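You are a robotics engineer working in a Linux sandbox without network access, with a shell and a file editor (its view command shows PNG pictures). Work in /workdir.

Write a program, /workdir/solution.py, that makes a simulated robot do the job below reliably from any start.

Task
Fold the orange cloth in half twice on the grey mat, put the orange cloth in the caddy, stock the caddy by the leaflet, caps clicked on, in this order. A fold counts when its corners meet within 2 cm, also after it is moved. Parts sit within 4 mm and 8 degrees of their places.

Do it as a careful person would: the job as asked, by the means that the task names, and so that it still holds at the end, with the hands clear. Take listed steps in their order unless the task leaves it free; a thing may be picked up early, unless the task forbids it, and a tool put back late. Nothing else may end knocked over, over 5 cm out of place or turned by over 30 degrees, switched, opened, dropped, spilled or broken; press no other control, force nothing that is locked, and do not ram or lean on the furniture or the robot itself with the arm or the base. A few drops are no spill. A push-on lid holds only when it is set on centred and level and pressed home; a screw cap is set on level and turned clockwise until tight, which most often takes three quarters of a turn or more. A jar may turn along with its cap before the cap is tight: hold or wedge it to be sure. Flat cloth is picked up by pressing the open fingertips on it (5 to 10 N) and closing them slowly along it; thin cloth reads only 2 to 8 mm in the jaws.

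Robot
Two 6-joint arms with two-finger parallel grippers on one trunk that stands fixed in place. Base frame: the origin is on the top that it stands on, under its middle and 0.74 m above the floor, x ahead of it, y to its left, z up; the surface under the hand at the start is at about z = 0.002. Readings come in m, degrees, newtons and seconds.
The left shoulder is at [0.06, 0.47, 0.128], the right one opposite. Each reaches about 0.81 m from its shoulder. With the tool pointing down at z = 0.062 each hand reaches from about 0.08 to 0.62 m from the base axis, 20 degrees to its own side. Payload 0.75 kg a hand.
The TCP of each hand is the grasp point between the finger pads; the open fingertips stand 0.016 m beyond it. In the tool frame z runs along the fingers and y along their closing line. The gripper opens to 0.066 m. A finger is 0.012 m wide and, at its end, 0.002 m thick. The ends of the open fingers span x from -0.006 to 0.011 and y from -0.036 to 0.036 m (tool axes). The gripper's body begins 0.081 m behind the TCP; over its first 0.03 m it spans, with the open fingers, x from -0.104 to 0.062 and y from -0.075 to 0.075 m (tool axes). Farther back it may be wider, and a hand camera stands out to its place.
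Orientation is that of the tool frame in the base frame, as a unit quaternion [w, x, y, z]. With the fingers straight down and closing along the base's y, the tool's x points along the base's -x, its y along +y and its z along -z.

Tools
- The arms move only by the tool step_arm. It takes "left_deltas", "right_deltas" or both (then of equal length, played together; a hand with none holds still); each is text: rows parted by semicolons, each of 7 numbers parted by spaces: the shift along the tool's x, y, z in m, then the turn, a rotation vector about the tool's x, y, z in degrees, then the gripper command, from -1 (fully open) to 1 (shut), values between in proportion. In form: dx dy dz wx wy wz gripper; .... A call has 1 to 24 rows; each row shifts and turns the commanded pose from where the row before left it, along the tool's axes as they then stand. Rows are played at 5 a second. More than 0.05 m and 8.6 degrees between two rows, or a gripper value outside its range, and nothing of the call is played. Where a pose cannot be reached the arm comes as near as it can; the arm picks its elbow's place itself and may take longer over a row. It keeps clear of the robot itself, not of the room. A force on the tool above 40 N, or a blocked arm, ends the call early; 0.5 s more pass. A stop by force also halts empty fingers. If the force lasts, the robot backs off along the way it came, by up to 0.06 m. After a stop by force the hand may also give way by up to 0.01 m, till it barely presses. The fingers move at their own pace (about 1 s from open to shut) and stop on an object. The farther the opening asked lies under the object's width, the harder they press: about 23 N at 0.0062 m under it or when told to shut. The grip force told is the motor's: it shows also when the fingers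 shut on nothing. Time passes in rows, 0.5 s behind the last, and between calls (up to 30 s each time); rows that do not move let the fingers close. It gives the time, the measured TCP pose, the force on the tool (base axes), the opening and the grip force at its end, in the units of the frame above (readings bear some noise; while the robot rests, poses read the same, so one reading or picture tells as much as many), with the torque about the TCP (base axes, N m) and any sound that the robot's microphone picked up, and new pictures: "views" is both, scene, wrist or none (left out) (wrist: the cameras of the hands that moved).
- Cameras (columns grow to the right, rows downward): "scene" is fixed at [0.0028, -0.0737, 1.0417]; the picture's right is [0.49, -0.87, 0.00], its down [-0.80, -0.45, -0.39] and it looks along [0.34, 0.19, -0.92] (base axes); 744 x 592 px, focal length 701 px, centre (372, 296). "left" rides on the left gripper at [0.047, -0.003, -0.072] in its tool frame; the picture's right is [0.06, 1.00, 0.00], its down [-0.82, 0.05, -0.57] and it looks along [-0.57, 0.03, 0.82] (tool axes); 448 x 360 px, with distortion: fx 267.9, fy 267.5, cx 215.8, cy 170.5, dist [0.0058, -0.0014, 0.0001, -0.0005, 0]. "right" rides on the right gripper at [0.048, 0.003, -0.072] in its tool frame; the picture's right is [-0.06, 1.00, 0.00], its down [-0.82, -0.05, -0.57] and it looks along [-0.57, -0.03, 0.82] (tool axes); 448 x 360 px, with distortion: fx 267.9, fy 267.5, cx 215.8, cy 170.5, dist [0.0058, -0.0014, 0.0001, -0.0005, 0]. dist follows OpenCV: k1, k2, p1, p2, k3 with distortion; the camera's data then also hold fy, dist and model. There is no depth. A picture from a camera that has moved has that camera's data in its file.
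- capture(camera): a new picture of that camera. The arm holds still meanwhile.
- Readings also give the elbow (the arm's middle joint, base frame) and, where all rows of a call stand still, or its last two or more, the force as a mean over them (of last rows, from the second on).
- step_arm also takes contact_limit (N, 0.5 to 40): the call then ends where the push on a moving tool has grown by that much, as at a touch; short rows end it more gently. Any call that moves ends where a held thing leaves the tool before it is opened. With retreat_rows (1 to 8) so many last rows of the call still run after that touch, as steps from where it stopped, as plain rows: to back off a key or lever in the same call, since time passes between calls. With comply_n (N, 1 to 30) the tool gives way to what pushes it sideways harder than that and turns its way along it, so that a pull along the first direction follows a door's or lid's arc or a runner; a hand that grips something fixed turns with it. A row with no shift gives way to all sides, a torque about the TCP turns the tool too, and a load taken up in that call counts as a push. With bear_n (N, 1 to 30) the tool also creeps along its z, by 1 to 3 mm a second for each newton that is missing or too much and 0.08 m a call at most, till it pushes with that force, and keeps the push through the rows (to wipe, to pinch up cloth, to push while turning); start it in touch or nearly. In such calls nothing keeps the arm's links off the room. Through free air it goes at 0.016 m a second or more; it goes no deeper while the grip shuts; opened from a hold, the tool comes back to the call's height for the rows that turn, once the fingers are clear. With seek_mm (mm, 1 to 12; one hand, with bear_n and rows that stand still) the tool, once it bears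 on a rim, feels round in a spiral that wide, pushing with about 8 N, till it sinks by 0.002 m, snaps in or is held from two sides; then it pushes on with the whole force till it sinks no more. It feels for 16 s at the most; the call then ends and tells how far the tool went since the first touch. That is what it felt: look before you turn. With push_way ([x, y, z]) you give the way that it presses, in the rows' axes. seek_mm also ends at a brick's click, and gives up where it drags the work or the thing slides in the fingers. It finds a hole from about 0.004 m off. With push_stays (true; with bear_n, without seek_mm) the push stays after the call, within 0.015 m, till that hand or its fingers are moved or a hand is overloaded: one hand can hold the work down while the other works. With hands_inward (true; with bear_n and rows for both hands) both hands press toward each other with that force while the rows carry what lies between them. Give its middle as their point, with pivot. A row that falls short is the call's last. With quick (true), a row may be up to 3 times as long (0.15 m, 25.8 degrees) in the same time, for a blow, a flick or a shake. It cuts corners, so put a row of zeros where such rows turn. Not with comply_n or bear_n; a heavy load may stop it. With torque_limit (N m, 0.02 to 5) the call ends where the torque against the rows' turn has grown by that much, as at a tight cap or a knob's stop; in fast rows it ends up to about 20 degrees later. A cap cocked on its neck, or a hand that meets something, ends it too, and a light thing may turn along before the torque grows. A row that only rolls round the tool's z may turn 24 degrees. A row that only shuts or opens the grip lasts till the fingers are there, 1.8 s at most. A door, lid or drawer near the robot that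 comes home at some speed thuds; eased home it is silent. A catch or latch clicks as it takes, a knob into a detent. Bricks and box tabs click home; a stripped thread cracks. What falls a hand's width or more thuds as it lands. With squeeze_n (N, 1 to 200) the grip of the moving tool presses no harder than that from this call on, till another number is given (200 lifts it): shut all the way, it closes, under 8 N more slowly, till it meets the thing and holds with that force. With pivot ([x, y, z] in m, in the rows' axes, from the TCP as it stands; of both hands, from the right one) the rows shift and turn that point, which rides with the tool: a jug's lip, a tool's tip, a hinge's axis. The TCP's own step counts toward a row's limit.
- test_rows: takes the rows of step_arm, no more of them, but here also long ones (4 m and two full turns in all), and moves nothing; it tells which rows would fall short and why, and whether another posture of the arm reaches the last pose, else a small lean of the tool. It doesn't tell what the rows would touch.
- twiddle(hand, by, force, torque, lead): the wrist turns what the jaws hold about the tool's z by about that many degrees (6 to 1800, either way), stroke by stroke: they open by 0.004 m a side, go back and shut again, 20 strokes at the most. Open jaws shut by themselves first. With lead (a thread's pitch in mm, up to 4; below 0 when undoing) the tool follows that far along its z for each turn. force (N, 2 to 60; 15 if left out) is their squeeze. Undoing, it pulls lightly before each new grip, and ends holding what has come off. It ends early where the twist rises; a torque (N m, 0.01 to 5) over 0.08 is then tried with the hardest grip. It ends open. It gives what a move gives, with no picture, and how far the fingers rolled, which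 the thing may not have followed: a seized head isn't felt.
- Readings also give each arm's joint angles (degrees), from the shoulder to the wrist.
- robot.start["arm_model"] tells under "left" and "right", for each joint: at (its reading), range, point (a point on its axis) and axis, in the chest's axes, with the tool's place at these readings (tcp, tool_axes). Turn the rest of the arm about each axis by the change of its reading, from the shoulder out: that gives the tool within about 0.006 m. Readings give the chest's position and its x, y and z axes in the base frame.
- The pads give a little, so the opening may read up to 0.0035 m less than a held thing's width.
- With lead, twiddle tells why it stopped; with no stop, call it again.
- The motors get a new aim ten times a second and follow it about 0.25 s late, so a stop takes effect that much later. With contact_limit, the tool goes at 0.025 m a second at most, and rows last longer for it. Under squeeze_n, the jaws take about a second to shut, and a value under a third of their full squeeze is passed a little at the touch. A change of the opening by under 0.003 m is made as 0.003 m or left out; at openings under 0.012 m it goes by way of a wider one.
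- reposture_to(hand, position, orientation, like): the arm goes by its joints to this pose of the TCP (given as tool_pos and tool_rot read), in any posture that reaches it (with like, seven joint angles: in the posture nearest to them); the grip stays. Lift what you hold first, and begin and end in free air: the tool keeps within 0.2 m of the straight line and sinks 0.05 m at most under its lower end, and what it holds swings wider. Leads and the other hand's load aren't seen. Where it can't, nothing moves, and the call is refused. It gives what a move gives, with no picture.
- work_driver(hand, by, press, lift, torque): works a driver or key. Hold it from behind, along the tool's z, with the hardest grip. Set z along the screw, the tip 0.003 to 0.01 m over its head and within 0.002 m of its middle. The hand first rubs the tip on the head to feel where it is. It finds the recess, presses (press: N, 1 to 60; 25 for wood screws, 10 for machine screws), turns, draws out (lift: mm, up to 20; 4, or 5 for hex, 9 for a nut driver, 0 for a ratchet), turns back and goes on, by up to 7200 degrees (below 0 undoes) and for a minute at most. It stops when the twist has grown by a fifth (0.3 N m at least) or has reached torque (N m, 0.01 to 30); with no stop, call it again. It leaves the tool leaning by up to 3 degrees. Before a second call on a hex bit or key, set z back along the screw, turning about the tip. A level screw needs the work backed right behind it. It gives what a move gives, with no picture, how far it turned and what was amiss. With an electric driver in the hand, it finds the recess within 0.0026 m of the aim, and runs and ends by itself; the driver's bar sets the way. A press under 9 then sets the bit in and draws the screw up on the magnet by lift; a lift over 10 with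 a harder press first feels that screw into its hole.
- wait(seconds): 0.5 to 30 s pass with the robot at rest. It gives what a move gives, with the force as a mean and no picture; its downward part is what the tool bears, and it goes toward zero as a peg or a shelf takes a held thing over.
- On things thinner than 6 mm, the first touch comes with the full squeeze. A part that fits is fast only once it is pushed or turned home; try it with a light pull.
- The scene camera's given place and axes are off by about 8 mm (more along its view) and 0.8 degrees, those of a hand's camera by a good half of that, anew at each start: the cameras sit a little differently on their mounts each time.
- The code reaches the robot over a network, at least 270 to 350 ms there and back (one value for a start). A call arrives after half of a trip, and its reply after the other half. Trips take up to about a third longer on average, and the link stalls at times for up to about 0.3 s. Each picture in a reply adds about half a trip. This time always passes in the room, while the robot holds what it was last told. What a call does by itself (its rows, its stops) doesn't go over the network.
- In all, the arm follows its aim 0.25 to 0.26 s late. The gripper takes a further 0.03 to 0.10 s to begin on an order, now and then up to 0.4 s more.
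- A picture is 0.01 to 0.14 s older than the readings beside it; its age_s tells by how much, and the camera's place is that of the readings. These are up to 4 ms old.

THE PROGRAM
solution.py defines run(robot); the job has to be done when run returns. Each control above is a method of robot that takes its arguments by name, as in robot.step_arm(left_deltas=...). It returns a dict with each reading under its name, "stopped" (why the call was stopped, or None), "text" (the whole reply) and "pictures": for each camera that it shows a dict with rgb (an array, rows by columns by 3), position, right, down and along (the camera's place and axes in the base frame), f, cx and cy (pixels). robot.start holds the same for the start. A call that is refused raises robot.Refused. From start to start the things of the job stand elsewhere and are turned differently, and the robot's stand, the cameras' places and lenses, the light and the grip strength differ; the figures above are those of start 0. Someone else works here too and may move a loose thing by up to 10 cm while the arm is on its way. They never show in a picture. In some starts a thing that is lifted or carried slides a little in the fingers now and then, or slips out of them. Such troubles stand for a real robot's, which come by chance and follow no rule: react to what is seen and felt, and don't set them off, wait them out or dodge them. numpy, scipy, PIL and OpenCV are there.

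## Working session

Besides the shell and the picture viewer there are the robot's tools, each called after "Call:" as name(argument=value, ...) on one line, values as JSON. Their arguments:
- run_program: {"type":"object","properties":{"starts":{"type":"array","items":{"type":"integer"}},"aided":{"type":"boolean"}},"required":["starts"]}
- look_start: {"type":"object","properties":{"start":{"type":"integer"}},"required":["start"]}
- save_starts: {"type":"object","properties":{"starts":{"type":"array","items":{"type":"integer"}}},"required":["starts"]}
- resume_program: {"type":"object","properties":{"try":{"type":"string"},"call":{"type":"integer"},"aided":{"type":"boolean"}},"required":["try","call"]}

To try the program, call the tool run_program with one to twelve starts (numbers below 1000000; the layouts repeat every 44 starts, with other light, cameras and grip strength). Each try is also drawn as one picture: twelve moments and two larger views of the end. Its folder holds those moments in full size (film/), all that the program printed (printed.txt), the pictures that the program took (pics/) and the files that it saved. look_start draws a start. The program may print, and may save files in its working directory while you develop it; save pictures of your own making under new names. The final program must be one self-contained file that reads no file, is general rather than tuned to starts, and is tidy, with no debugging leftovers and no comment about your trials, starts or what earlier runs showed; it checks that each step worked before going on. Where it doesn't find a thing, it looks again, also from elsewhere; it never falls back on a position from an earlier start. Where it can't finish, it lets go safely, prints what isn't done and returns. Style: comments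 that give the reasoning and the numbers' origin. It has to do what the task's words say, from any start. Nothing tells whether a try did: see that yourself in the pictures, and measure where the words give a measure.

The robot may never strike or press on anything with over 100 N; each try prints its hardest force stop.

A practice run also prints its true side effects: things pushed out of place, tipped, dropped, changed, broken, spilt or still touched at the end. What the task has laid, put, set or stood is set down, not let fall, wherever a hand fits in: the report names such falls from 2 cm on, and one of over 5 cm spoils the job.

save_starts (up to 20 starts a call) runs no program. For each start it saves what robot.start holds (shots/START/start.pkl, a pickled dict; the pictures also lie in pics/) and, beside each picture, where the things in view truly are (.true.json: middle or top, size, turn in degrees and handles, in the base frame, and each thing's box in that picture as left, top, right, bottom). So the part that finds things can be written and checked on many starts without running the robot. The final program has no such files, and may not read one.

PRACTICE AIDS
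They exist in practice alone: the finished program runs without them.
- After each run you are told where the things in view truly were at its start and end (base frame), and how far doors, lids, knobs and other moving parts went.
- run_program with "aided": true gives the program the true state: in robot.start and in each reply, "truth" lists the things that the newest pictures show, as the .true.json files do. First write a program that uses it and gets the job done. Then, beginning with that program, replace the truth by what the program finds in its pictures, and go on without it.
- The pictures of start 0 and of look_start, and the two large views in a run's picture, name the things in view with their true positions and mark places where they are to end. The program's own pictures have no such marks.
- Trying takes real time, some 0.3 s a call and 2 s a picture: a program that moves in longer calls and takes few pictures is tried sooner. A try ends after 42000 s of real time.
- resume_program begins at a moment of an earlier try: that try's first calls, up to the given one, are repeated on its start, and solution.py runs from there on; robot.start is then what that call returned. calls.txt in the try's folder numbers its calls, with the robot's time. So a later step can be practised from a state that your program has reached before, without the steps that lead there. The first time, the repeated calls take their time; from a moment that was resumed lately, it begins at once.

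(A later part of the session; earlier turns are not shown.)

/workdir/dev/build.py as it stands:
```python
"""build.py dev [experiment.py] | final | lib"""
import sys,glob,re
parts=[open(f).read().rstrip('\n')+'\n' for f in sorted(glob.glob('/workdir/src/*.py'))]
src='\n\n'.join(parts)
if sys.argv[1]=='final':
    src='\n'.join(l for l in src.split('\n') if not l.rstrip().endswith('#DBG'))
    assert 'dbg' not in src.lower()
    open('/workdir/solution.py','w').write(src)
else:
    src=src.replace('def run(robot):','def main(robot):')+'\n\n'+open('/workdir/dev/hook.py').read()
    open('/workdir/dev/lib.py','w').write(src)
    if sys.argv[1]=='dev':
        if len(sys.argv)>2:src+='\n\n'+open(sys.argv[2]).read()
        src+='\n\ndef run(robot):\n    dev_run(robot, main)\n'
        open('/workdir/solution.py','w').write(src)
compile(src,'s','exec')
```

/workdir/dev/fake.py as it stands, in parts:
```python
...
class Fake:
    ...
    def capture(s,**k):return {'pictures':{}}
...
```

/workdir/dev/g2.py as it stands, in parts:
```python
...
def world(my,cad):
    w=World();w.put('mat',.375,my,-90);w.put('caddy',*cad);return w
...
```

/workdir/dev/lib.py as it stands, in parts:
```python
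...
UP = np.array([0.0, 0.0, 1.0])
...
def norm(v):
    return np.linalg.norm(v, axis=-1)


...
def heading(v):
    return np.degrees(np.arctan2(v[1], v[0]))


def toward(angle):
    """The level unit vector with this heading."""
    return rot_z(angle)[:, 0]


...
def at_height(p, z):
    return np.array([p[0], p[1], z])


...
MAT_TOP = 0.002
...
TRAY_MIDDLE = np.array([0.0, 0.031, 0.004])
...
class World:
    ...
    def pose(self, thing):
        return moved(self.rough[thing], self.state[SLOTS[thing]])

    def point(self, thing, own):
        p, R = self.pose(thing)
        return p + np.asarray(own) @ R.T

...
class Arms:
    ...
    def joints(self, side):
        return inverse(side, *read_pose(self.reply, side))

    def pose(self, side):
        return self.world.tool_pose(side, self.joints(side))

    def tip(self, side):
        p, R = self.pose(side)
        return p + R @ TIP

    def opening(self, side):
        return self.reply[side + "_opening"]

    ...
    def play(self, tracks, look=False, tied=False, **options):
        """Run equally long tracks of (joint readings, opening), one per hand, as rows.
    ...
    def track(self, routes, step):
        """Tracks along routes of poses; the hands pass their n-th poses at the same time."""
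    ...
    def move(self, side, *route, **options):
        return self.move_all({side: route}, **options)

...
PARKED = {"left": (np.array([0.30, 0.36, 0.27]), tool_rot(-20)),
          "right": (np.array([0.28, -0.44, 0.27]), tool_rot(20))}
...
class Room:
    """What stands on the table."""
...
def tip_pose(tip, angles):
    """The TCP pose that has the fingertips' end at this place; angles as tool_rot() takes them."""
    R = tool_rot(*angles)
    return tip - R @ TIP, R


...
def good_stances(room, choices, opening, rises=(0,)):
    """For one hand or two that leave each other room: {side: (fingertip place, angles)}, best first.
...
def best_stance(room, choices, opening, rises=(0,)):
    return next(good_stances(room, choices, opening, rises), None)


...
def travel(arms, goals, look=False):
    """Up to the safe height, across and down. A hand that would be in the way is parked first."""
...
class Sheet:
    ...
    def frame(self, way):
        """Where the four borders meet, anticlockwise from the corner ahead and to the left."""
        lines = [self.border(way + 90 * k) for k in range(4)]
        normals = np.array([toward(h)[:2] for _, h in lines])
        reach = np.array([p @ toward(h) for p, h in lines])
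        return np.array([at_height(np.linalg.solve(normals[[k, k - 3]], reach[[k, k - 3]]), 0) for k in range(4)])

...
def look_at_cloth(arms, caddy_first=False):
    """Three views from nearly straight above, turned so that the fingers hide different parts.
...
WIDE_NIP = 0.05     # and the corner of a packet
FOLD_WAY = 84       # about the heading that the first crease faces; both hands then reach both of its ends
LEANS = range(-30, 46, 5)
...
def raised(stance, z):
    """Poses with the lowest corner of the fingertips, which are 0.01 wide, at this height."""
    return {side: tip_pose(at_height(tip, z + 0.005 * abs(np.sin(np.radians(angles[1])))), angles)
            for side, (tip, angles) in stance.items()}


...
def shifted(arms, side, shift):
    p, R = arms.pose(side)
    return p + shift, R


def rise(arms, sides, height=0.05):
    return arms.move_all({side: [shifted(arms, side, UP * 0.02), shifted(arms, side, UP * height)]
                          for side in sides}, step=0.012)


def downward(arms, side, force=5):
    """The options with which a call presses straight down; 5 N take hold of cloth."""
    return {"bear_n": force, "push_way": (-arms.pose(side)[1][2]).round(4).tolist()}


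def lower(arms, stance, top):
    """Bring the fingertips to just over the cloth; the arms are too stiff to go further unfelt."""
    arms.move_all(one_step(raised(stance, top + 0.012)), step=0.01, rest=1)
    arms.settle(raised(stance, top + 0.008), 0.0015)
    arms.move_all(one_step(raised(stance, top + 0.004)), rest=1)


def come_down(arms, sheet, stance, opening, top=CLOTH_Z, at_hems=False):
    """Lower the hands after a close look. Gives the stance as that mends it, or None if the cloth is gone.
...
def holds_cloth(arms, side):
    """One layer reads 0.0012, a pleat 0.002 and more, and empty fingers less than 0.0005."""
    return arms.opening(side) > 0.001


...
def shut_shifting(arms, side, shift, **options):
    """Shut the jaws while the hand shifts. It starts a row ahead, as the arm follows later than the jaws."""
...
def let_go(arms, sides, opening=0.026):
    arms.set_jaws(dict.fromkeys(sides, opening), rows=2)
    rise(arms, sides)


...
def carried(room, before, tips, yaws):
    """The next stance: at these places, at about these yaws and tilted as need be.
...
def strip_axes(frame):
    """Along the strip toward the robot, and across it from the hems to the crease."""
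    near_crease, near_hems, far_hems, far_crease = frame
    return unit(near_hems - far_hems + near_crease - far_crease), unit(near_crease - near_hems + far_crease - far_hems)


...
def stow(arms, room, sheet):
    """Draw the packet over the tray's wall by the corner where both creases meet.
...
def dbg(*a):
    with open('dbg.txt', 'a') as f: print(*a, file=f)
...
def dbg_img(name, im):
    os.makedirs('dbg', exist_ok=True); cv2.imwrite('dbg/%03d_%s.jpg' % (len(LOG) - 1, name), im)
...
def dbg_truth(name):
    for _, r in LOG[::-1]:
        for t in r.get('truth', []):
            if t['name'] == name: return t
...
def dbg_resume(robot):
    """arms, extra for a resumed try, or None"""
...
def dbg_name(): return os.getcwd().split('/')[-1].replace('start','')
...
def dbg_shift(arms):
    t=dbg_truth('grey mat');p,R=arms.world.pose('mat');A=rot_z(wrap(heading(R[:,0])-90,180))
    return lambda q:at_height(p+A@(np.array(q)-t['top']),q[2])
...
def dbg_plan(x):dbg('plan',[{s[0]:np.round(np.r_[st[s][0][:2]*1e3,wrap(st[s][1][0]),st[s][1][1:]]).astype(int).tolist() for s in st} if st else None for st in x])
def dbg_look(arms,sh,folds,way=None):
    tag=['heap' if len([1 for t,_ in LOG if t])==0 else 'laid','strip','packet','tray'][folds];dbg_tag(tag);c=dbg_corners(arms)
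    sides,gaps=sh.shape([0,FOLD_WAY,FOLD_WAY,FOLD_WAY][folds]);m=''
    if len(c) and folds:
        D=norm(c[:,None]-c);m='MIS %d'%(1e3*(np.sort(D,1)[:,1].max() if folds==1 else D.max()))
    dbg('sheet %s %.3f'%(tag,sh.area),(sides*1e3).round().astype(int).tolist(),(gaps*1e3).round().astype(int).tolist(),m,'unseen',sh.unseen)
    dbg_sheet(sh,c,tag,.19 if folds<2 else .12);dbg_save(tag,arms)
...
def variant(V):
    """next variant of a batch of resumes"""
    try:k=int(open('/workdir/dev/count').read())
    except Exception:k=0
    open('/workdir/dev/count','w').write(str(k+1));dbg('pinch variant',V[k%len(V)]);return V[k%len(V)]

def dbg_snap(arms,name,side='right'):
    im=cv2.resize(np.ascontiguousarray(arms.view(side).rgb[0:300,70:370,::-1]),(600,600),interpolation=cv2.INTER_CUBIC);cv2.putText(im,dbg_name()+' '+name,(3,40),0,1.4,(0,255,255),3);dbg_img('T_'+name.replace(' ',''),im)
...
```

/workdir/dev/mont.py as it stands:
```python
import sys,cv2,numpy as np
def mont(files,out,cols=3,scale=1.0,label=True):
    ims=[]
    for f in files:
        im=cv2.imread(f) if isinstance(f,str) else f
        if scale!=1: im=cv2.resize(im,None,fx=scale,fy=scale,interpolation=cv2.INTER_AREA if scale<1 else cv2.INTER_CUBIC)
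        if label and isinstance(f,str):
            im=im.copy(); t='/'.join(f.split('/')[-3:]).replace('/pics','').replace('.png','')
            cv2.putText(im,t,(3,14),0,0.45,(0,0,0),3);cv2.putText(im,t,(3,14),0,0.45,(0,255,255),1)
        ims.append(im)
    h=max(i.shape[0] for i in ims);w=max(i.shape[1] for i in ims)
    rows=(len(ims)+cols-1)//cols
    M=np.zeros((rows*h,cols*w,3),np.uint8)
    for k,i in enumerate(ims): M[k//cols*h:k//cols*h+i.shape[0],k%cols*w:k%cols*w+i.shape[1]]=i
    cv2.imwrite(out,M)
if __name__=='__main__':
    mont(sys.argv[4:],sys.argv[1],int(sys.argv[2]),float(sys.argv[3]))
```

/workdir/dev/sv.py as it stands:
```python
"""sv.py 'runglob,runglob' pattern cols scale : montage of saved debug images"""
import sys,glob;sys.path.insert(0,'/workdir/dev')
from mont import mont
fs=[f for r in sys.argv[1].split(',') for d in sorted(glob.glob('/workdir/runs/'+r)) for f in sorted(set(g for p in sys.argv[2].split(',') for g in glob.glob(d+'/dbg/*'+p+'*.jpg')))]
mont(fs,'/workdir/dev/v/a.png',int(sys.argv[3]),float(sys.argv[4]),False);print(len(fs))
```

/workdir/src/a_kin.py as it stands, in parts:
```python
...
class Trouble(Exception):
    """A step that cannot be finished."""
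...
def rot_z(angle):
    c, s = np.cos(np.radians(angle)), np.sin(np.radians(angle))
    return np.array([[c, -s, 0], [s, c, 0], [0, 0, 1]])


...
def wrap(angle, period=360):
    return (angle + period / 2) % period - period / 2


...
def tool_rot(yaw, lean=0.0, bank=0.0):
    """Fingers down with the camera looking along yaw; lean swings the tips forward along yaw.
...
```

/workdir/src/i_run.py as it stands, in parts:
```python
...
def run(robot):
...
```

View /workdir/dev/v/a.png

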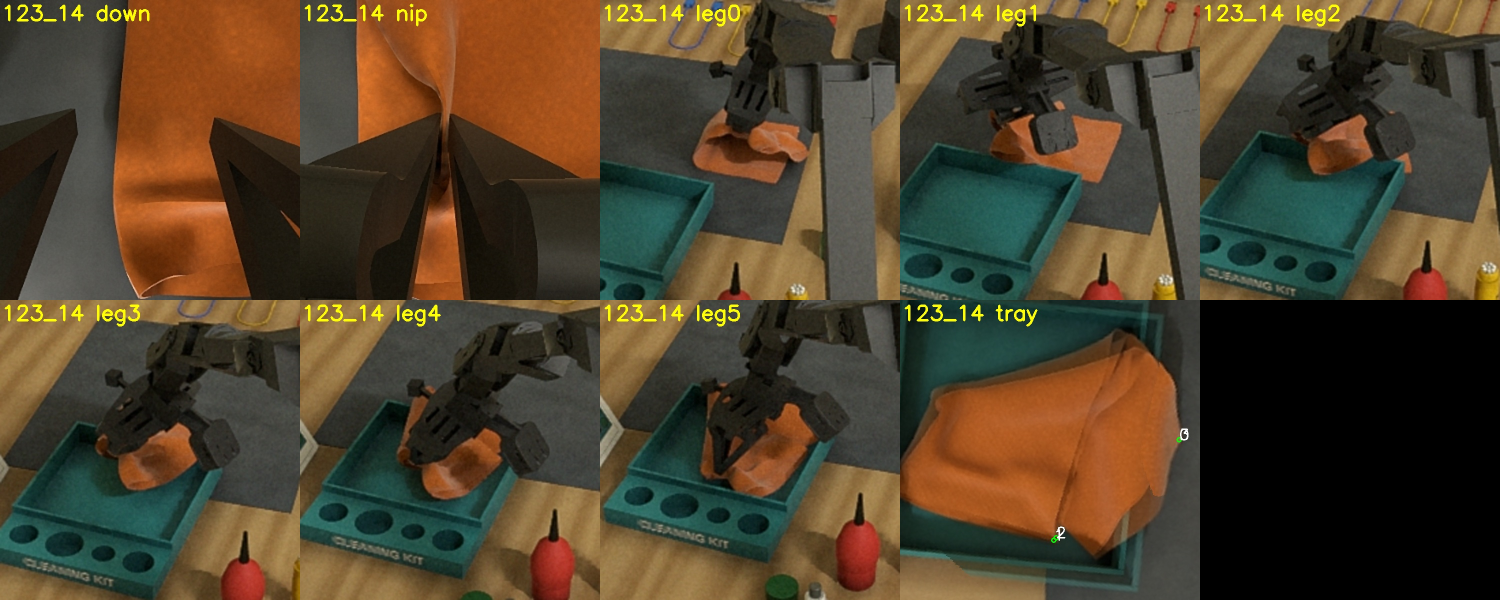

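```bash
cd /workdir && cat > dev/s3.py <<'E'
import subprocess,sys,re,numpy as np,itertools
out=subprocess.run(['python','/workdir/dev/s2.py',*sys.argv[1:]],capture_output=True,text=True).stdout
S=[]
for l in out.split('\n'):
    p=l.split('|')
    if len(p)==4:
        g=lambda t:np.array([list(map(float,x.split(','))) for x in t.split() if ',' in x])
        a=g(p[2]);S.append((np.vstack([a,[0,0,0]]),np.vstack([a+g(p[3]),[0,0,0]])))
M=lambda c:np.linalg.norm(c[:,None]-c,axis=2).max()
for du,dv in itertools.product((0,2,4,6,8,10),(-2,0,2,4)):
    d=np.array([[du,dv,0]]*2+[[0,0,0]]*2);a=np.array([[M(x+d),M(y+d)] for x,y in S])
    print(du,dv,'mat %.1f tray %.1f'%tuple(a.mean(0)),np.sort(a.max(1)).round().astype(int))
E
python dev/s3.py 121
```

```text
0 -2 mat 14.0 tray 19.1 [13 14 15 16 18 19 21 23 25 27]
0 0 mat 14.5 tray 18.4 [13 14 14 15 18 19 21 22 23 26]
0 2 mat 15.0 tray 18.2 [14 14 14 15 19 20 20 22 23 25]
0 4 mat 15.8 tray 18.3 [15 15 16 17 19 19 21 22 24 24]
2 -2 mat 14.1 tray 18.2 [13 13 13 14 17 19 21 21 24 26]
2 0 mat 14.4 tray 17.5 [13 13 13 15 18 19 20 21 23 25]
2 2 mat 14.9 tray 17.3 [13 13 14 16 19 19 20 21 23 23]
2 4 mat 15.8 tray 17.5 [14 15 16 18 18 19 20 22 22 24]
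4 -2 mat 14.6 tray 17.5 [13 13 13 15 17 19 20 20 24 24]
4 0 mat 14.8 tray 16.9 [12 13 13 16 18 19 19 21 22 23]
4 2 mat 15.2 tray 16.6 [13 14 15 17 17 19 21 21 22 22]
4 4 mat 16.0 tray 16.8 [14 15 16 16 19 19 19 21 22 24]
6 -2 mat 15.2 tray 17.0 [13 13 13 16 18 18 19 20 23 24]
6 0 mat 15.5 tray 16.4 [13 13 14 17 17 19 20 21 22 22]
6 2 mat 16.0 tray 16.2 [14 14 16 16 19 19 20 21 21 22]
6 4 mat 16.8 tray 16.3 [14 15 16 17 19 19 19 20 23 23]
8 -2 mat 16.2 tray 16.7 [13 13 15 17 18 19 19 20 22 23]
8 0 mat 16.5 tray 16.2 [13 14 16 16 19 19 21 21 21 22]
8 2 mat 17.0 tray 16.0 [14 15 15 17 19 19 20 20 22 22]
8 4 mat 17.9 tray 16.1 [13 16 17 18 18 18 20 21 24 24]
10 -2 mat 17.4 tray 16.6 [14 14 16 17 19 20 20 21 21 23]
10 0 mat 17.7 tray 16.1 [15 15 16 17 19 20 21 21 22 22]
10 2 mat 18.2 tray 16.0 [15 16 16 18 18 20 21 22 23 23]
10 4 mat 19.1 tray 16.2 [15 17 17 18 18 19 22 23 24 25]
```

```bash
cd /workdir && cat > dev/s4.py <<'E'
import glob,sys,numpy as np
f=lambda a:('%d,%d,%d'%tuple(np.round(a))).ljust(11)
for d in [d for r in sys.argv[1:] for d in sorted(glob.glob('/workdir/runs/'+r+'*'))]:
    row={}
    for l in open(d+'/dbg.txt'):
        if l.startswith('rel '):
            row[l.split()[1]]=c=np.array(eval(l[l.index('['):]))
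            if l.split()[1]=='patted':
                print(d.split('_start')[1].ljust(3),' '.join(k[:2]+' '+f(c[0]-c[1]) for k,c in row.items()),'| L4',*(f(row[k][1]-row[k][2]) for k in('low','laid','patted')));row={}
E
python dev/s4.py 121 112 113 114 118 119 120
```

```text
1   st 10,-6,4     do 9,-7,-1     sh 1,-2,3      lo -3,-1,0     la -3,-9,-11   pa -5,-10,-6   | L4 0,18,26     -1,6,14     0,6,9      
10  st -5,-10,5    do -10,-32,24  sh -21,-22,23  lo -33,3,-2    la -29,-8,-6   pa -32,-6,-2   | L4 13,11,26    12,3,19     14,1,8     
11  st 8,-5,3      do 4,-3,2      sh 2,0,2       lo -1,-1,1     la 12,0,-1     pa 12,0,-2     | L4 4,8,17      -7,-8,10    -7,-9,8    
14  st 6,-3,0      do 3,-9,11     sh 4,-3,13     lo -7,-11,6    la -3,-10,5    pa -3,-10,3    | L4 3,29,14     -7,5,8      -6,5,8     
16  st 10,5,-1     do 14,2,3      sh 11,6,3      lo 5,-7,4      la 1,-10,0     pa 1,-10,-1    | L4 4,23,21     6,11,7      7,10,6     
17  st 9,-5,2      do 8,-9,8      sh 2,0,4       lo -4,-4,-1    la -3,-5,-9    pa -3,-4,-6    | L4 1,18,19     -1,6,11     0,5,8      
2   st 3,-1,0      do 0,-5,7      sh 2,1,5       lo -3,-4,4     la -4,-8,-4    pa -5,-5,-1    | L4 1,20,23     3,10,17     4,7,14     
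3   st 8,-6,0      do 10,-18,4    sh 0,-1,2      lo -2,-1,-1    la -4,-6,3     pa -4,-6,1     | L4 -2,18,23    0,9,7       1,8,7      
5   st 5,3,2       do 16,-9,-4    sh 15,-7,-3    lo -7,-24,7    la -4,-19,-5   pa -4,-15,-1   | L4 4,20,13     7,12,9      7,9,5      
6   st 8,6,2       do 29,-23,-8   sh 2,-6,-13    lo -11,-24,-3  la -7,-11,-12  pa -8,-15,-11  | L4 2,22,8      -3,4,11     -2,3,10    
6   st 11,-7,-2    do 1,-4,-5     sh -3,-3,8     lo -3,-5,4     la -5,-11,3    pa -5,-11,2    | L4 1,21,14     0,16,12     2,15,10    
8   st 7,-4,0      do 5,-7,1      sh 2,-2,7      lo -5,-4,1     la -2,-6,-6    pa -5,-7,-2    | L4 4,18,24     -2,-4,18    1,-5,10    
10  st 10,-7,7     do 11,-6,0     sh 1,0,8       lo -4,-5,3     o1 0,-8,4      o4 0,-7,6      la -1,-12,-7   pa -2,-12,-6   | L4 0,20,23     -2,-4,7     -1,-5,6    
3   st 1,-10,-1    do 1,-10,-3    sh -5,-9,0     lo -9,1,-6     o1 -9,0,-4     o4 -8,-1,-2    la -8,-5,-1    pa -10,-4,0    | L4 -2,19,23    1,3,11      3,1,9      
14  st 6,0,-1      do 3,2,1       sh 2,2,2       lo 0,-3,1      o1 1,-2,0      o4 2,-1,1      la 1,-3,0      pa 0,-3,-1     | L4 -5,12,29    3,-1,8      4,-2,8     
10  st 10,-7,7     wa 6,-5,3      do 8,-6,3      sh 1,-1,8      lo -5,-5,3     o4 -5,-7,7     la -5,-10,-2   pa -6,-9,-2    | L4 4,22,22     6,9,5       7,8,5      
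3   st 2,-10,-1    wa -2,-7,-4    do -2,-8,-3    sh -5,-7,3     lo -10,0,-4    o4 -8,4,-9     la -12,2,-1    pa -14,3,0     | L4 -2,19,24    2,4,11      2,3,8      
14  st 6,0,-1      wa 0,0,2       do 1,0,3       sh 0,0,13      lo -8,-9,5     o4 -8,-12,15   la -6,-17,3    pa -6,-15,4    | L4 3,27,17     0,21,6      2,18,5     
```

```bash
cd /workdir && python dev/sv.py '121*' T_free 4 .62
```

```text
12
```

View /workdir/dev/v/a.png

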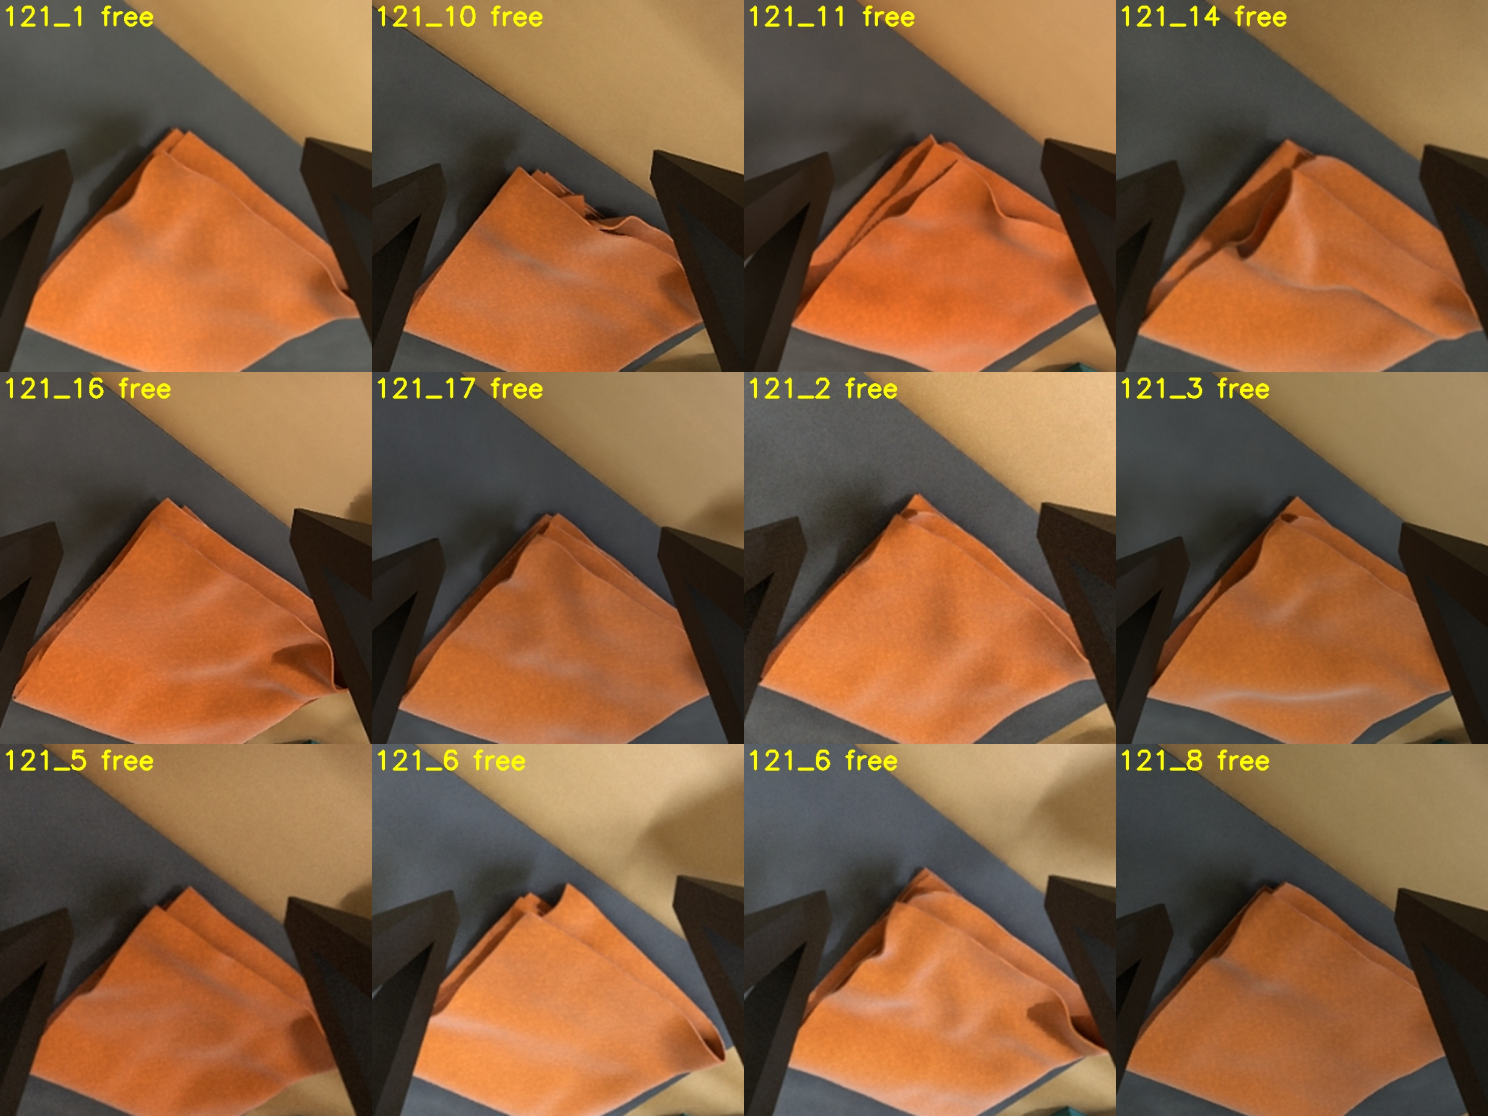

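```bash
cd /workdir && cat > dev/x46.py <<'E'
"""press crease, stow, slide"""
ORD=[]
def mis(arms,tag,h=84):
    arms.robot.capture(camera='scene');c=np.array(dbg_truth('orange cloth')['own_corners'])
    if not ORD:ORD.append(np.argsort(c[:,2]))
    c=c[ORD[0]];u=-toward(h);A=np.array([u,np.cross(UP,u),UP]).T
    dbg('pinch',tag,'MIS %d'%(1e3*norm(c[:,None]-c).max()),(c[0]@A*1e3).round().astype(int).tolist(),((c[1:]-c[0])@A*1e3).round().astype(int).tolist())
def press(arms,room,side,p,yaw,opening,force,slide=None,top=.012):
    st=best_stance(room,{side:[(abs(o),at_height(p,MAT_TOP),(yaw+f+o,lean,0)) for f in(0,180) for o in(0,20,-20) for lean in LEANS]},opening,(0,.05));dbg_plan([st])
    arms.jaws[side]=opening;travel(arms,raised(st,.05));lower(arms,st,top)
    arms.play({side:[(arms.joints(side),opening)]*6},**downward(arms,side,force))
    if slide is not None:
        a=arms.tip(side);t=arms.track({side:[shifted(arms,side,slide)]},.003)[side]
        arms.play({side:t+t[-1:]*2},**downward(arms,side,force));dbg('pinch slid',((arms.tip(side)-a)*1e3).round(1))
    rise(arms,st)
def main(robot):
    V=variant(VARS)
    arms,e=dbg_resume(robot);room=Room(arms.world)
    sh=look_at_cloth(arms);mis(arms,'start');fr=sh.frame(FOLD_WAY);along,across=strip_axes(fr)
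    for k in V['P']:
        press(arms,room,'right',fr[2]+across*k+along*.006,heading(along),.04,12,top=.016);mis(arms,'pressed')
    sh=look_at_cloth(arms);dbg_look(arms,sh,2)
    stow(arms,room,sh);sh=look_at_cloth(arms,True);dbg_look(arms,sh,3);fr=sh.frame(FOLD_WAY);along,across=strip_axes(fr);h=heading(across);mis(arms,'tray',h)
    for force,d in((3,-across*.015),(3,along*.015),(10,-across*.02)):
        press(arms,room,'left',fr[1]+(across-along)*.03,h-45,0,force,d);mis(arms,'slid',h)
    sh=look_at_cloth(arms,True);dbg_look(arms,sh,3)
VARS=[dict(P=(.028,.05,.1))]
E
echo 0 > dev/count; python dev/build.py dev dev/x46.py
```

```text
(no output)
```

Call:
resume_program(try="121_start14", call=133, aided=true)

```text
start 14: the program ran to its end; ended at 559 s after 76 calls; force stops 0; side effects: none; picture: runs/124_start14/film.png
truly, at the start (base frame, m): orange cloth middle [0.43, -0.206, 0.019], its own corners [[0.321, -0.177, 0.003], [0.379, -0.245, 0.003], [0.508, -0.305, 0.003], [0.496, -0.087, 0.004]], 39% lying open; grey mat top [0.375, -0.145, 0.002], turned -90.0 degrees; caddy top [0.391, 0.095, 0.006], turned 175.0 degrees; white spray bottle middle [0.225, 0.374, 0.048], turned 158.0 degrees; red air blower middle [0.207, 0.256, 0.059], turned -168.0 degrees; yellow swab tube middle [0.145, 0.233, 0.039], turned -52.0 degrees; green putty pot middle [0.122, 0.07, 0.022], turned -161.0 degrees; blue bottle cap middle [0.506, 0.376, 0.015], turned -136.0 degrees; black tube cap middle [0.437, 0.395, 0.009], turned -132.0 degrees; green pot lid middle [0.277, 0.302, 0.008], turned -104.0 degrees; teal cleaning caddy middle [0.394, 0.126, 0.018], turned 175.0 degrees; leaflet middle [0.644, 0.285, 0.133], turned -90.0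 degrees
truly, at the end (base frame, m): orange cloth middle [0.38, 0.08, 0.01], its own corners [[0.333, 0.011, 0.033], [0.312, 0.025, 0.015], [0.316, 0.023, 0.014], [0.342, 0.01, 0.018]], 27% lying open; grey mat top [0.375, -0.145, 0.002], turned -90.0 degrees; caddy top [0.391, 0.095, 0.006], turned 175.0 degrees; white spray bottle middle [0.225, 0.374, 0.048], turned 158.0 degrees; red air blower middle [0.207, 0.256, 0.059], turned -168.0 degrees; yellow swab tube middle [0.145, 0.233, 0.039], turned -52.0 degrees; green putty pot middle [0.122, 0.07, 0.022], turned -161.0 degrees; blue bottle cap middle [0.506, 0.376, 0.015], turned -136.0 degrees; black tube cap middle [0.437, 0.395, 0.009], turned -132.0 degrees; green pot lid middle [0.277, 0.302, 0.008], turned -104.0 degrees; teal cleaning caddy middle [0.394, 0.126, 0.018], turned 175.0 degrees; red data lead middle [0.233, -0.453, 0.002]; yellow data lead middle [0.33, -0.453, 0.002]; red data plug middle [0.257, -0.545, 0.004], turned 90.0 degrees; yellow data plug middle [0.306, -0.545, 0.004], turned 90.0 degrees; red data plug middle [0.209, -0.545, 0.004], turned 90.0 degrees
```

```bash
cd /workdir; grep -h "^pinch\|^sheet\|Error\|Trouble" runs/124*/dbg.txt | cut -c1-160; python dev/sv.py '124*' S_,T_ 5 .6
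```

```text
pinch variant {'P': (0.028, 0.05, 0.1)}
pinch start MIS 15 [168, 226, 3] [[1, -1, 5], [-7, 5, 8], [-10, -5, 11]]
pinch pressed MIS 16 [168, 226, 3] [[1, -1, 5], [-7, 2, 7], [-10, -7, 11]]
pinch pressed MIS 16 [168, 226, 3] [[1, -1, 5], [-6, 1, 7], [-10, -8, 10]]
pinch pressed MIS 16 [168, 226, 3] [[1, -1, 5], [-7, 1, 7], [-10, -8, 10]]
sheet packet 0.277 [152, 143, 142, 148] [3, 10, 5, 4] MIS 16 unseen 0
pinch 0.003
sheet tray 0.269 [174, 144, 132, 139] [18, 17, 3, 2] MIS 41 unseen 0
pinch tray MIS 41 [-1, 339, 10] [[-1, -2, 6], [-34, -15, 4], [-36, -20, 4]]
pinch slid [  4.3 -13.6  -0.2]
pinch slid MIS 41 [14, 345, 10] [[-1, -2, 7], [-32, -18, 4], [-35, -23, 5]]
pinch slid [-7.   1.1 -0.1]
pinch slid MIS 41 [10, 328, 10] [[-2, -2, 6], [-34, -15, 4], [-37, -19, 5]]
pinch slid [  6.3 -17.5  -0.3]
pinch slid MIS 33 [12, 342, 18] [[-2, -9, 15], [-15, -25, -4], [-17, -29, -3]]
sheet tray 0.269 [157, 146, 154, 136] [16, 15, 17, 5] MIS 33 unseen 0
3
```

View /workdir/dev/v/a.png

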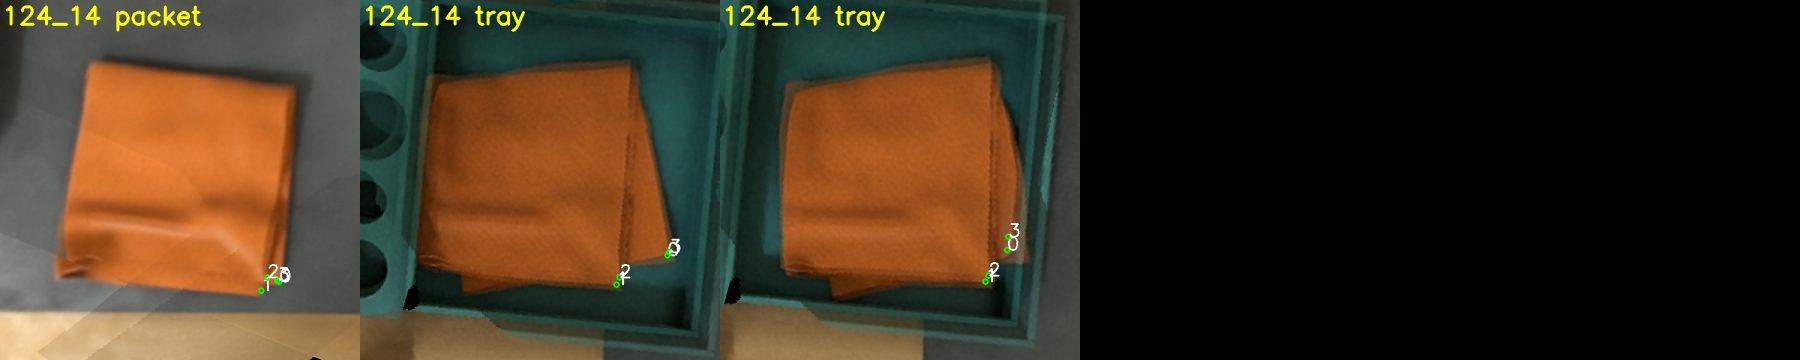

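```bash
cd /workdir; for d in runs/11[1-9]_* runs/120_* runs/121_* runs/124*; do echo "${d#runs/} $(grep -B40 -m1 '^## tray' $d/dbg.txt | grep '^pinch 0' | tail -1) $(grep -B40 -m1 '^## tray' $d/dbg.txt | grep '^plan' | tail -1 | cut -c1-36) $(grep -ho 'MIS [0-9]*' $d/dbg.txt | tail -2 | tr '\n' ' ')"; done; grep -B32 -m1 '^## tray' runs/121_start14/dbg.txt | grep -A8 "still" | cut -c1-140
```

```text
111_start9 pinch 0.0054 plan [{'l': [341, 32, -47, 0, 0]}, { MIS 12 
112_start10 pinch 0.0022 plan [{'l': [338, 29, -48, 0, 0]}, { MIS 21 MIS 30 
113_start3 pinch 0.0034 plan [{'l': [341, 29, 134, 0, 0]}, { MIS 17 MIS 20 
114_start14 pinch 0.0019 plan [{'l': [333, -66, -45, 20, 0]}, MIS 9 MIS 18 
115_start10 pinch 0.0024 plan [{'l': [477, 20, 114, -20, 0]}, MIS 280 MIS 226 
116_start3 pinch 0.0036 plan [{'l': [344, 25, -48, 0, 0]}, { MIS 9 MIS 16 
117_start14 pinch 0.0035 plan [{'l': [327, -73, -45, 20, 0]}, MIS 23 MIS 26 
118_start10 pinch 0.0042 plan [{'l': [339, 25, 133, 0, 0]}, { MIS 11 MIS 10 
119_start3 pinch 0.0031 plan [{'l': [344, 26, -47, 0, 0]}, { MIS 19 MIS 20 
120_start14 pinch 0.0027 plan [{'l': [347, -73, -49, 20, 0]}, MIS 18 MIS 14 
121_start0   
121_start1 pinch 0.0032 plan [{'l': [344, 25, -48, 0, 0]}, { MIS 12 MIS 13 
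121_start10   MIS 12 MIS 32 
121_start11 pinch 0.0043 plan [{'l': [335, 26, 133, 0, 0]}, { MIS 15 MIS 23 
121_start14 pinch 0.003 plan [{'l': [340, -71, -49, 20, 0]}, MIS 15 MIS 26 
121_start16 pinch 0.0035 plan [{'l': [335, -12, -48, 5, 0]},  MIS 14 MIS 13 
121_start17 pinch 0.0032 plan [{'l': [345, 25, -47, 0, 0]}, { MIS 11 MIS 13 
121_start2 pinch 0.0034 plan [{'l': [340, 7, -50, 0, 0]}, {' MIS 16 MIS 22 
121_start3 pinch 0.0036 plan [{'l': [338, 26, -47, 0, 0]}, { MIS 11 MIS 14 
121_start5 pinch 0.0034 plan [{'l': [339, -16, -50, 10, 0]}, MIS 15 MIS 18 
121_start6 pinch 0.0031 plan [{'l': [336, 30, -48, 0, 0]}, { MIS 18 MIS 17 
121_start8 pinch 0.0027 plan [{'l': [334, 25, -49, 0, 0]}, { MIS 15 MIS 21 
124_start14 pinch 0.003 plan [{'l': [345, -77, -52, 20, 0]}, MIS 33 MIS 33 
still 317 332
137  399 l n5 [ 0.3412 -0.0709  0.0211] e [ 1.  -0.2  1.4 -0.  -0.   0.1] F [-0.2, 0.4, 2.5] op 0.0497 0.0  
138  400 l n2 [ 0.3403 -0.0702  0.0154] e [ 0.1  0.5 -0.3 -0.   0.2 -0. ] F [0.1, -0.2, 3.0] op 0.0497 0.1  
139  402 l n2 [ 0.3397 -0.0721  0.0118] e [-0.6 -1.4  0.1 -0.1 -0.2 -0.2] F [-0.1, -0.4, 2.1] op 0.0497 0.0  
140  404 l n5 [ 0.3402 -0.073   0.0052] e [ 0.5 -0.8 -6.6 -0.6 -0.3 -0.1] F [-0.2, 0.8, 7.8] op 0.0497 0.1 {'squeeze_n': 200, 'bear_n': 3, '
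141  406 l n8 [ 0.3271 -0.087   0.0052] e [6.4 3.1 0.  0.2 0.  0.5] F [-2.3, 9.9, 5.1] op 0.0108 0.0 {'squeeze_n': 200, 'bear_n': 3, 'push_w
142  408 l n1 [ 0.3253 -0.089   0.0052] e [-1.9 -1.9 -0.  -0.1 -0.  -0. ] F [-0.5, 4.2, 6.0] op 0.003 32.4 {'squeeze_n': 20, 'bear_n': 3, 'p
pinch 0.003
143  410 l n6 [ 0.3252 -0.0792  0.0506] e [-3.6  1.1 -9.3  1.   0.5 -0.1] F [4.4, -9.6, -1.5] op 0.0035 21.0  
```

```bash
cd /workdir && grep -n "def looking_at" -A10 src/*.py | cut -c1-170; grep -n "def tool_rot" -A8 src/a_kin.py | cut -c1-170
cat > dev/x47.py <<'E'
"""stow variants, filmed"""
ORD=[]
def mis(arms,tag):
    arms.robot.capture(camera='scene');c=np.array(dbg_truth('orange cloth')['own_corners'])
    if not ORD:ORD.append(np.argsort(c[:,2]))
    c=c[ORD[0]];h=heading(arms.tip('left')-dbg_shift(arms)(c[0]))+45 if tag!='start' else 84;u=-toward(h);A=np.array([u,np.cross(UP,u),UP]).T
    dbg('pinch',tag,'h%d'%(h-45),'MIS %d'%(1e3*norm(c[:,None]-c).max()),int(c[0,2]*1e3),((c[1:]-c[0])@A*1e3).round().astype(int).tolist())
def snap(arms,tag):
    P=arms.robot.capture(camera='right')['pictures']['right'];im=cv2.resize(np.ascontiguousarray(P['rgb'][0:260,94:354,::-1][::-1,::-1] if FLIP else P['rgb'][0:260,94:354,::-1]),(600,600),interpolation=cv2.INTER_CUBIC)
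    cv2.putText(im,dbg_name()+' '+tag,(3,40),0,1.4,(0,255,255),3);dbg_img('T_'+tag,im)
FLIP=0;BANK=0;NF=3;FILMED=1;PACE=.01;SHIFT=0;TWIST=0;NA=0
def nip(arms, side, inward):
    arms.play({side: [(arms.joints(side), arms.jaws[side])] * 5}, squeeze_n=200, **downward(arms, side, NF))
    shut_shifting(arms, side, inward * (arms.jaws[side] / 2 + 0.001), **downward(arms, side, NF))
    return holds_cloth(arms, side)
def stow(arms, room, sheet):
    _, free, _, closed = sheet.frame(FOLD_WAY)
    trail, tray = heading(closed - free), room.world.point("caddy", TRAY_MIDDLE)
    inward = 90 + wrap(heading(room.world.pose("caddy")[1][:, 0]), 90)
    grip=closed - toward(trail) * SI+toward(trail+90)*SHIFT
    choices = [(0, at_height(grip, MAT_TOP), (trail+NA + flip, lean, b)) for flip in (90, -90) for lean in LEANS for b in (BANK,-BANK)]
    choices=[c for c in choices if (lambda y:y[2]*(y@toward(trail))<=1e-9)(tool_rot(*c[2])[:,1])]
    stops = [at_height(closed - toward(trail) * 0.03, PATH[0][2])]
    stops += [at_height(tray + rot_z(inward - 45 + SA) @ [ahead, left, 0], z) for ahead, left, z in PATH[1:]]
    for stance in good_stances(room, {"left": choices}, WIDE_NIP, (0, 0.05)):
        plan, lag = [stance], trail
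        for before, tip in zip([stops[0], *stops], stops):
            step = at_height(tip - before, 0)
            lag += wrap(heading(step) - lag) * (1 - np.exp(-norm(step) / 0.12))
            plan.append(plan[-1] and carried(room, plan[-1], {"left": tip}, {"left": stance["left"][1][0] + lag - trail+TWIST}))
        dbg_plan(plan)  #DBG
        if plan[-1]:
            break
    else:
        raise Trouble("there is no way to draw the cloth into the caddy")
    R=tool_rot(35,5);eye=at_height(closed-toward(35)*.16+[-.0,.0,0],.12),R
    travel(arms, {"right": PARKED["right"]})
    come_down(arms, sheet, stance, WIDE_NIP, 0.006+abs(BANK)*.0004)
    nip(arms, "left", -toward(trail+NA));dbg("pinch", arms.opening("left"),arms.tip('left')[2].round(4));dbg_snap(arms,'nip','left');mis(arms,'nip')
    for k,place in enumerate(plan[1:]):
        arms.move("left", tip_pose(*place["left"]), step=PACE)
        mis(arms,'leg%d'%k)
        if FILMED:dbg_snap(arms,'leg%d'%k,'left')
    let_go(arms, stance);mis(arms,'end')
def main(robot):
    globals().update(variant(VARS))
    arms,e=dbg_resume(robot);room=Room(arms.world)
    sh=look_at_cloth(arms);mis(arms,'start')
    stow(arms,room,sh);sh=look_at_cloth(arms,True);dbg_look(arms,sh,3)
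PATH=((0,0,.06),(-0.13, 0, .06), (-0.06, 0.003, .06), (0, 0.006, .055), (0.045, 0.009, 0.04), (.08, 0.011, 0.016))
VARS=[dict(BANK=8,NF=5,SI=.018),dict(PATH=((0,0,.06),(-0.13, 0, .1), (-0.06, 0.003, .1), (0, 0.006, .085), (0.045, 0.009, 0.05), (.08, 0.011, 0.016)))]
E
echo 0 > dev/count; python dev/build.py dev dev/x47.py
```

```text
src/a_kin.py:167:def looking_at(target, yaw, lean, height):
src/a_kin.py-168-    """The TCP pose at this height whose camera has the target in the middle of its picture."""
src/a_kin.py-169-    R = tool_rot(yaw, lean)
src/a_kin.py-170-    ray, offset = R @ CAMERA_LOOKS, R @ CAMERA_AT
src/a_kin.py-171-    return target - ray * (height + offset[2] - target[2]) / -ray[2] - offset, R
85:def tool_rot(yaw, lean=0.0, bank=0.0):
86-    """Fingers down with the camera looking along yaw; lean swings the tips forward along yaw.
87-
88-    The closing line stays level, so that both fingertips meet a flat top together, unless bank
89-    swings the tips to the left.
90-    """
91-    return rot_z(yaw) @ rot([bank, 0, 0]) @ rot_y(-lean) @ FINGERS_DOWN
92-
93-
```

Call:
resume_program(try="121_start14", call=133, aided=true)

```text
start 14: the program ran to its end; ended at 452 s after 38 calls; force stops 0; side effects: none; picture: runs/125_start14/film.png
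truly, at the start (base frame, m): orange cloth middle [0.43, -0.206, 0.019], its own corners [[0.321, -0.177, 0.003], [0.379, -0.245, 0.003], [0.508, -0.305, 0.003], [0.496, -0.087, 0.004]], 39% lying open; grey mat top [0.375, -0.145, 0.002], turned -90.0 degrees; caddy top [0.391, 0.095, 0.006], turned 175.0 degrees; white spray bottle middle [0.225, 0.374, 0.048], turned 158.0 degrees; red air blower middle [0.207, 0.256, 0.059], turned -168.0 degrees; yellow swab tube middle [0.145, 0.233, 0.039], turned -52.0 degrees; green putty pot middle [0.122, 0.07, 0.022], turned -161.0 degrees; blue bottle cap middle [0.506, 0.376, 0.015], turned -136.0 degrees; black tube cap middle [0.437, 0.395, 0.009], turned -132.0 degrees; green pot lid middle [0.277, 0.302, 0.008], turned -104.0 degrees; teal cleaning caddy middle [0.394, 0.126, 0.018], turned 175.0 degrees; leaflet middle [0.644, 0.285, 0.133], turned -90.0 degrees
truly, at the end (base frame, m): orange cloth middle [0.387, 0.111, 0.01], its own corners [[0.327, 0.039, 0.013], [0.317, 0.052, 0.017], [0.323, 0.049, 0.016], [0.328, 0.039, 0.007]], 26% lying open; grey mat top [0.375, -0.145, 0.002], turned -90.0 degrees; caddy top [0.391, 0.095, 0.006], turned 175.0 degrees; white spray bottle middle [0.225, 0.374, 0.048], turned 158.0 degrees; red air blower middle [0.207, 0.256, 0.059], turned -168.0 degrees; yellow swab tube middle [0.145, 0.233, 0.039], turned -52.0 degrees; green putty pot middle [0.122, 0.07, 0.022], turned -161.0 degrees; blue bottle cap middle [0.506, 0.376, 0.015], turned -136.0 degrees; black tube cap middle [0.437, 0.395, 0.009], turned -132.0 degrees; green pot lid middle [0.277, 0.302, 0.008], turned -104.0 degrees; teal cleaning caddy middle [0.394, 0.126, 0.018], turned 175.0 degrees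; yellow data lead middle [0.33, -0.453, 0.002]; red data lead middle [0.233, -0.453, 0.002]; yellow data plug middle [0.306, -0.545, 0.004], turned 90.0 degrees; red data plug middle [0.257, -0.545, 0.004], turned 90.0 degrees; yellow data plug middle [0.354, -0.545, 0.004], turned 90.0 degrees
```

Call:
resume_program(try="121_start14", call=133, aided=true)

```text
start 14: the program ran to its end; ended at 458 s after 38 calls; force stops 0; side effects: none; picture: runs/126_start14/film.png
truly, at the start (base frame, m): orange cloth middle [0.43, -0.206, 0.019], its own corners [[0.321, -0.177, 0.003], [0.379, -0.245, 0.003], [0.508, -0.305, 0.003], [0.496, -0.087, 0.004]], 39% lying open; grey mat top [0.375, -0.145, 0.002], turned -90.0 degrees; caddy top [0.391, 0.095, 0.006], turned 175.0 degrees; white spray bottle middle [0.225, 0.374, 0.048], turned 158.0 degrees; red air blower middle [0.207, 0.256, 0.059], turned -168.0 degrees; yellow swab tube middle [0.145, 0.233, 0.039], turned -52.0 degrees; green putty pot middle [0.122, 0.07, 0.022], turned -161.0 degrees; blue bottle cap middle [0.506, 0.376, 0.015], turned -136.0 degrees; black tube cap middle [0.437, 0.395, 0.009], turned -132.0 degrees; green pot lid middle [0.277, 0.302, 0.008], turned -104.0 degrees; teal cleaning caddy middle [0.394, 0.126, 0.018], turned 175.0 degrees; leaflet middle [0.644, 0.285, 0.133], turned -90.0 degrees
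truly, at the end (base frame, m): orange cloth middle [0.394, 0.103, 0.01], its own corners [[0.342, 0.022, 0.013], [0.329, 0.039, 0.017], [0.337, 0.037, 0.015], [0.344, 0.022, 0.007]], 27% lying open; grey mat top [0.375, -0.145, 0.002], turned -90.0 degrees; caddy top [0.391, 0.095, 0.006], turned 175.0 degrees; white spray bottle middle [0.225, 0.374, 0.048], turned 158.0 degrees; red air blower middle [0.207, 0.256, 0.059], turned -168.0 degrees; yellow swab tube middle [0.145, 0.233, 0.039], turned -52.0 degrees; green putty pot middle [0.122, 0.07, 0.022], turned -161.0 degrees; blue bottle cap middle [0.506, 0.376, 0.015], turned -136.0 degrees; black tube cap middle [0.437, 0.395, 0.009], turned -132.0 degrees; green pot lid middle [0.277, 0.302, 0.008], turned -104.0 degrees; teal cleaning caddy middle [0.394, 0.126, 0.018], turned 175.0 degrees; yellow data lead middle [0.33, -0.453, 0.002]; red data lead middle [0.233, -0.453, 0.002]; yellow data plug middle [0.306, -0.545, 0.004], turned 90.0 degrees; red data plug middle [0.257, -0.545, 0.004], turned 90.0 degrees; yellow data plug middle [0.354, -0.545, 0.004], turned 90.0 degrees
```

```bash
cd /workdir; grep -h "^pinch\|^sheet\|^plan\|Error\|Trouble" runs/12[56]*/dbg.txt | cut -c1-240; python dev/sv.py '125*,126*' S_,T_ 4 .55
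```

```text
pinch variant {'BANK': 8, 'NF': 5, 'SI': 0.018}
pinch start h39 MIS 15 3 [[1, -1, 5], [-7, 5, 8], [-10, -5, 11]]
plan [{'l': [338, -72, -49, 15, -8]}, {'l': [329, -80, -49, 20, -8]}, {'l': [308, -4, -18, 5, 0]}, {'l': [353, 50, -27, 0, 0]}, {'l': [391, 96, -32, 0, 0]}, {'l': [419, 131, -34, 0, 0]}, {'l': [441, 159, -35, -5, 15]}]
pinch 0.0035 0.0041
pinch nip h41 MIS 17 3 [[1, -1, 5], [-8, 2, 7], [-12, -7, 11]]
pinch leg0 h46 MIS 19 3 [[0, 0, 5], [-10, 2, 7], [-14, -8, 11]]
pinch leg1 h70 MIS 18 3 [[0, 0, 5], [-9, 1, 6], [-14, -8, 10]]
pinch leg2 h58 MIS 17 3 [[-1, 0, 4], [-10, -1, 5], [-13, -9, 7]]
pinch leg3 h50 MIS 29 12 [[4, -1, 6], [-2, -6, 27], [-2, -12, 27]]
pinch leg4 h48 MIS 20 7 [[0, -1, 6], [-10, -5, 10], [-14, -11, 10]]
pinch leg5 h47 MIS 20 7 [[0, -1, 6], [-10, -4, 9], [-15, -10, 10]]
pinch end h48 MIS 19 7 [[0, -1, 6], [-10, -4, 9], [-14, -10, 10]]
sheet tray 0.260 [154, 145, 132, 138] [9, 14, 2, 3] MIS 19 unseen 0
pinch variant {'PATH': ((0, 0, 0.06), (-0.13, 0, 0.1), (-0.06, 0.003, 0.1), (0, 0.006, 0.085), (0.045, 0.009, 0.05), (0.08, 0.011, 0.016))}
pinch start h39 MIS 15 3 [[1, -1, 5], [-7, 5, 8], [-10, -5, 11]]
plan [{'l': [341, -70, -48, 20, 0]}, {'l': [329, -80, -48, 25, 0]}, {'l': [308, -4, -17, 10, 0]}, {'l': [353, 50, -27, 5, 0]}, {'l': [391, 96, -32, 0, 0]}, {'l': [419, 131, -34, 0, 0]}, {'l': [441, 159, -35, -5, 15]}]
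pinch 0.0035 0.0053
pinch nip h41 MIS 16 3 [[1, -1, 5], [-7, 3, 7], [-11, -7, 11]]
pinch leg0 h45 MIS 18 3 [[0, 0, 5], [-9, 3, 7], [-13, -7, 11]]
pinch leg1 h80 MIS 17 3 [[0, 0, 4], [-9, 4, 6], [-13, -6, 10]]
pinch leg2 h71 MIS 18 3 [[0, 0, 3], [-11, -1, 5], [-13, -10, 8]]
pinch leg3 h56 MIS 17 29 [[-1, -1, 3], [-4, -7, -3], [-10, -14, -4]]
pinch leg4 h55 MIS 19 26 [[0, -1, 3], [-8, -7, -4], [-14, -14, -3]]
pinch leg5 h55 MIS 24 7 [[-1, -2, 6], [-17, -4, 8], [-20, -11, 10]]
pinch end h56 MIS 24 7 [[0, -2, 6], [-16, -4, 8], [-20, -11, 10]]
sheet tray 0.265 [159, 141, 140, 137] [10, 14, 1, 5] MIS 24 unseen 0
16
```

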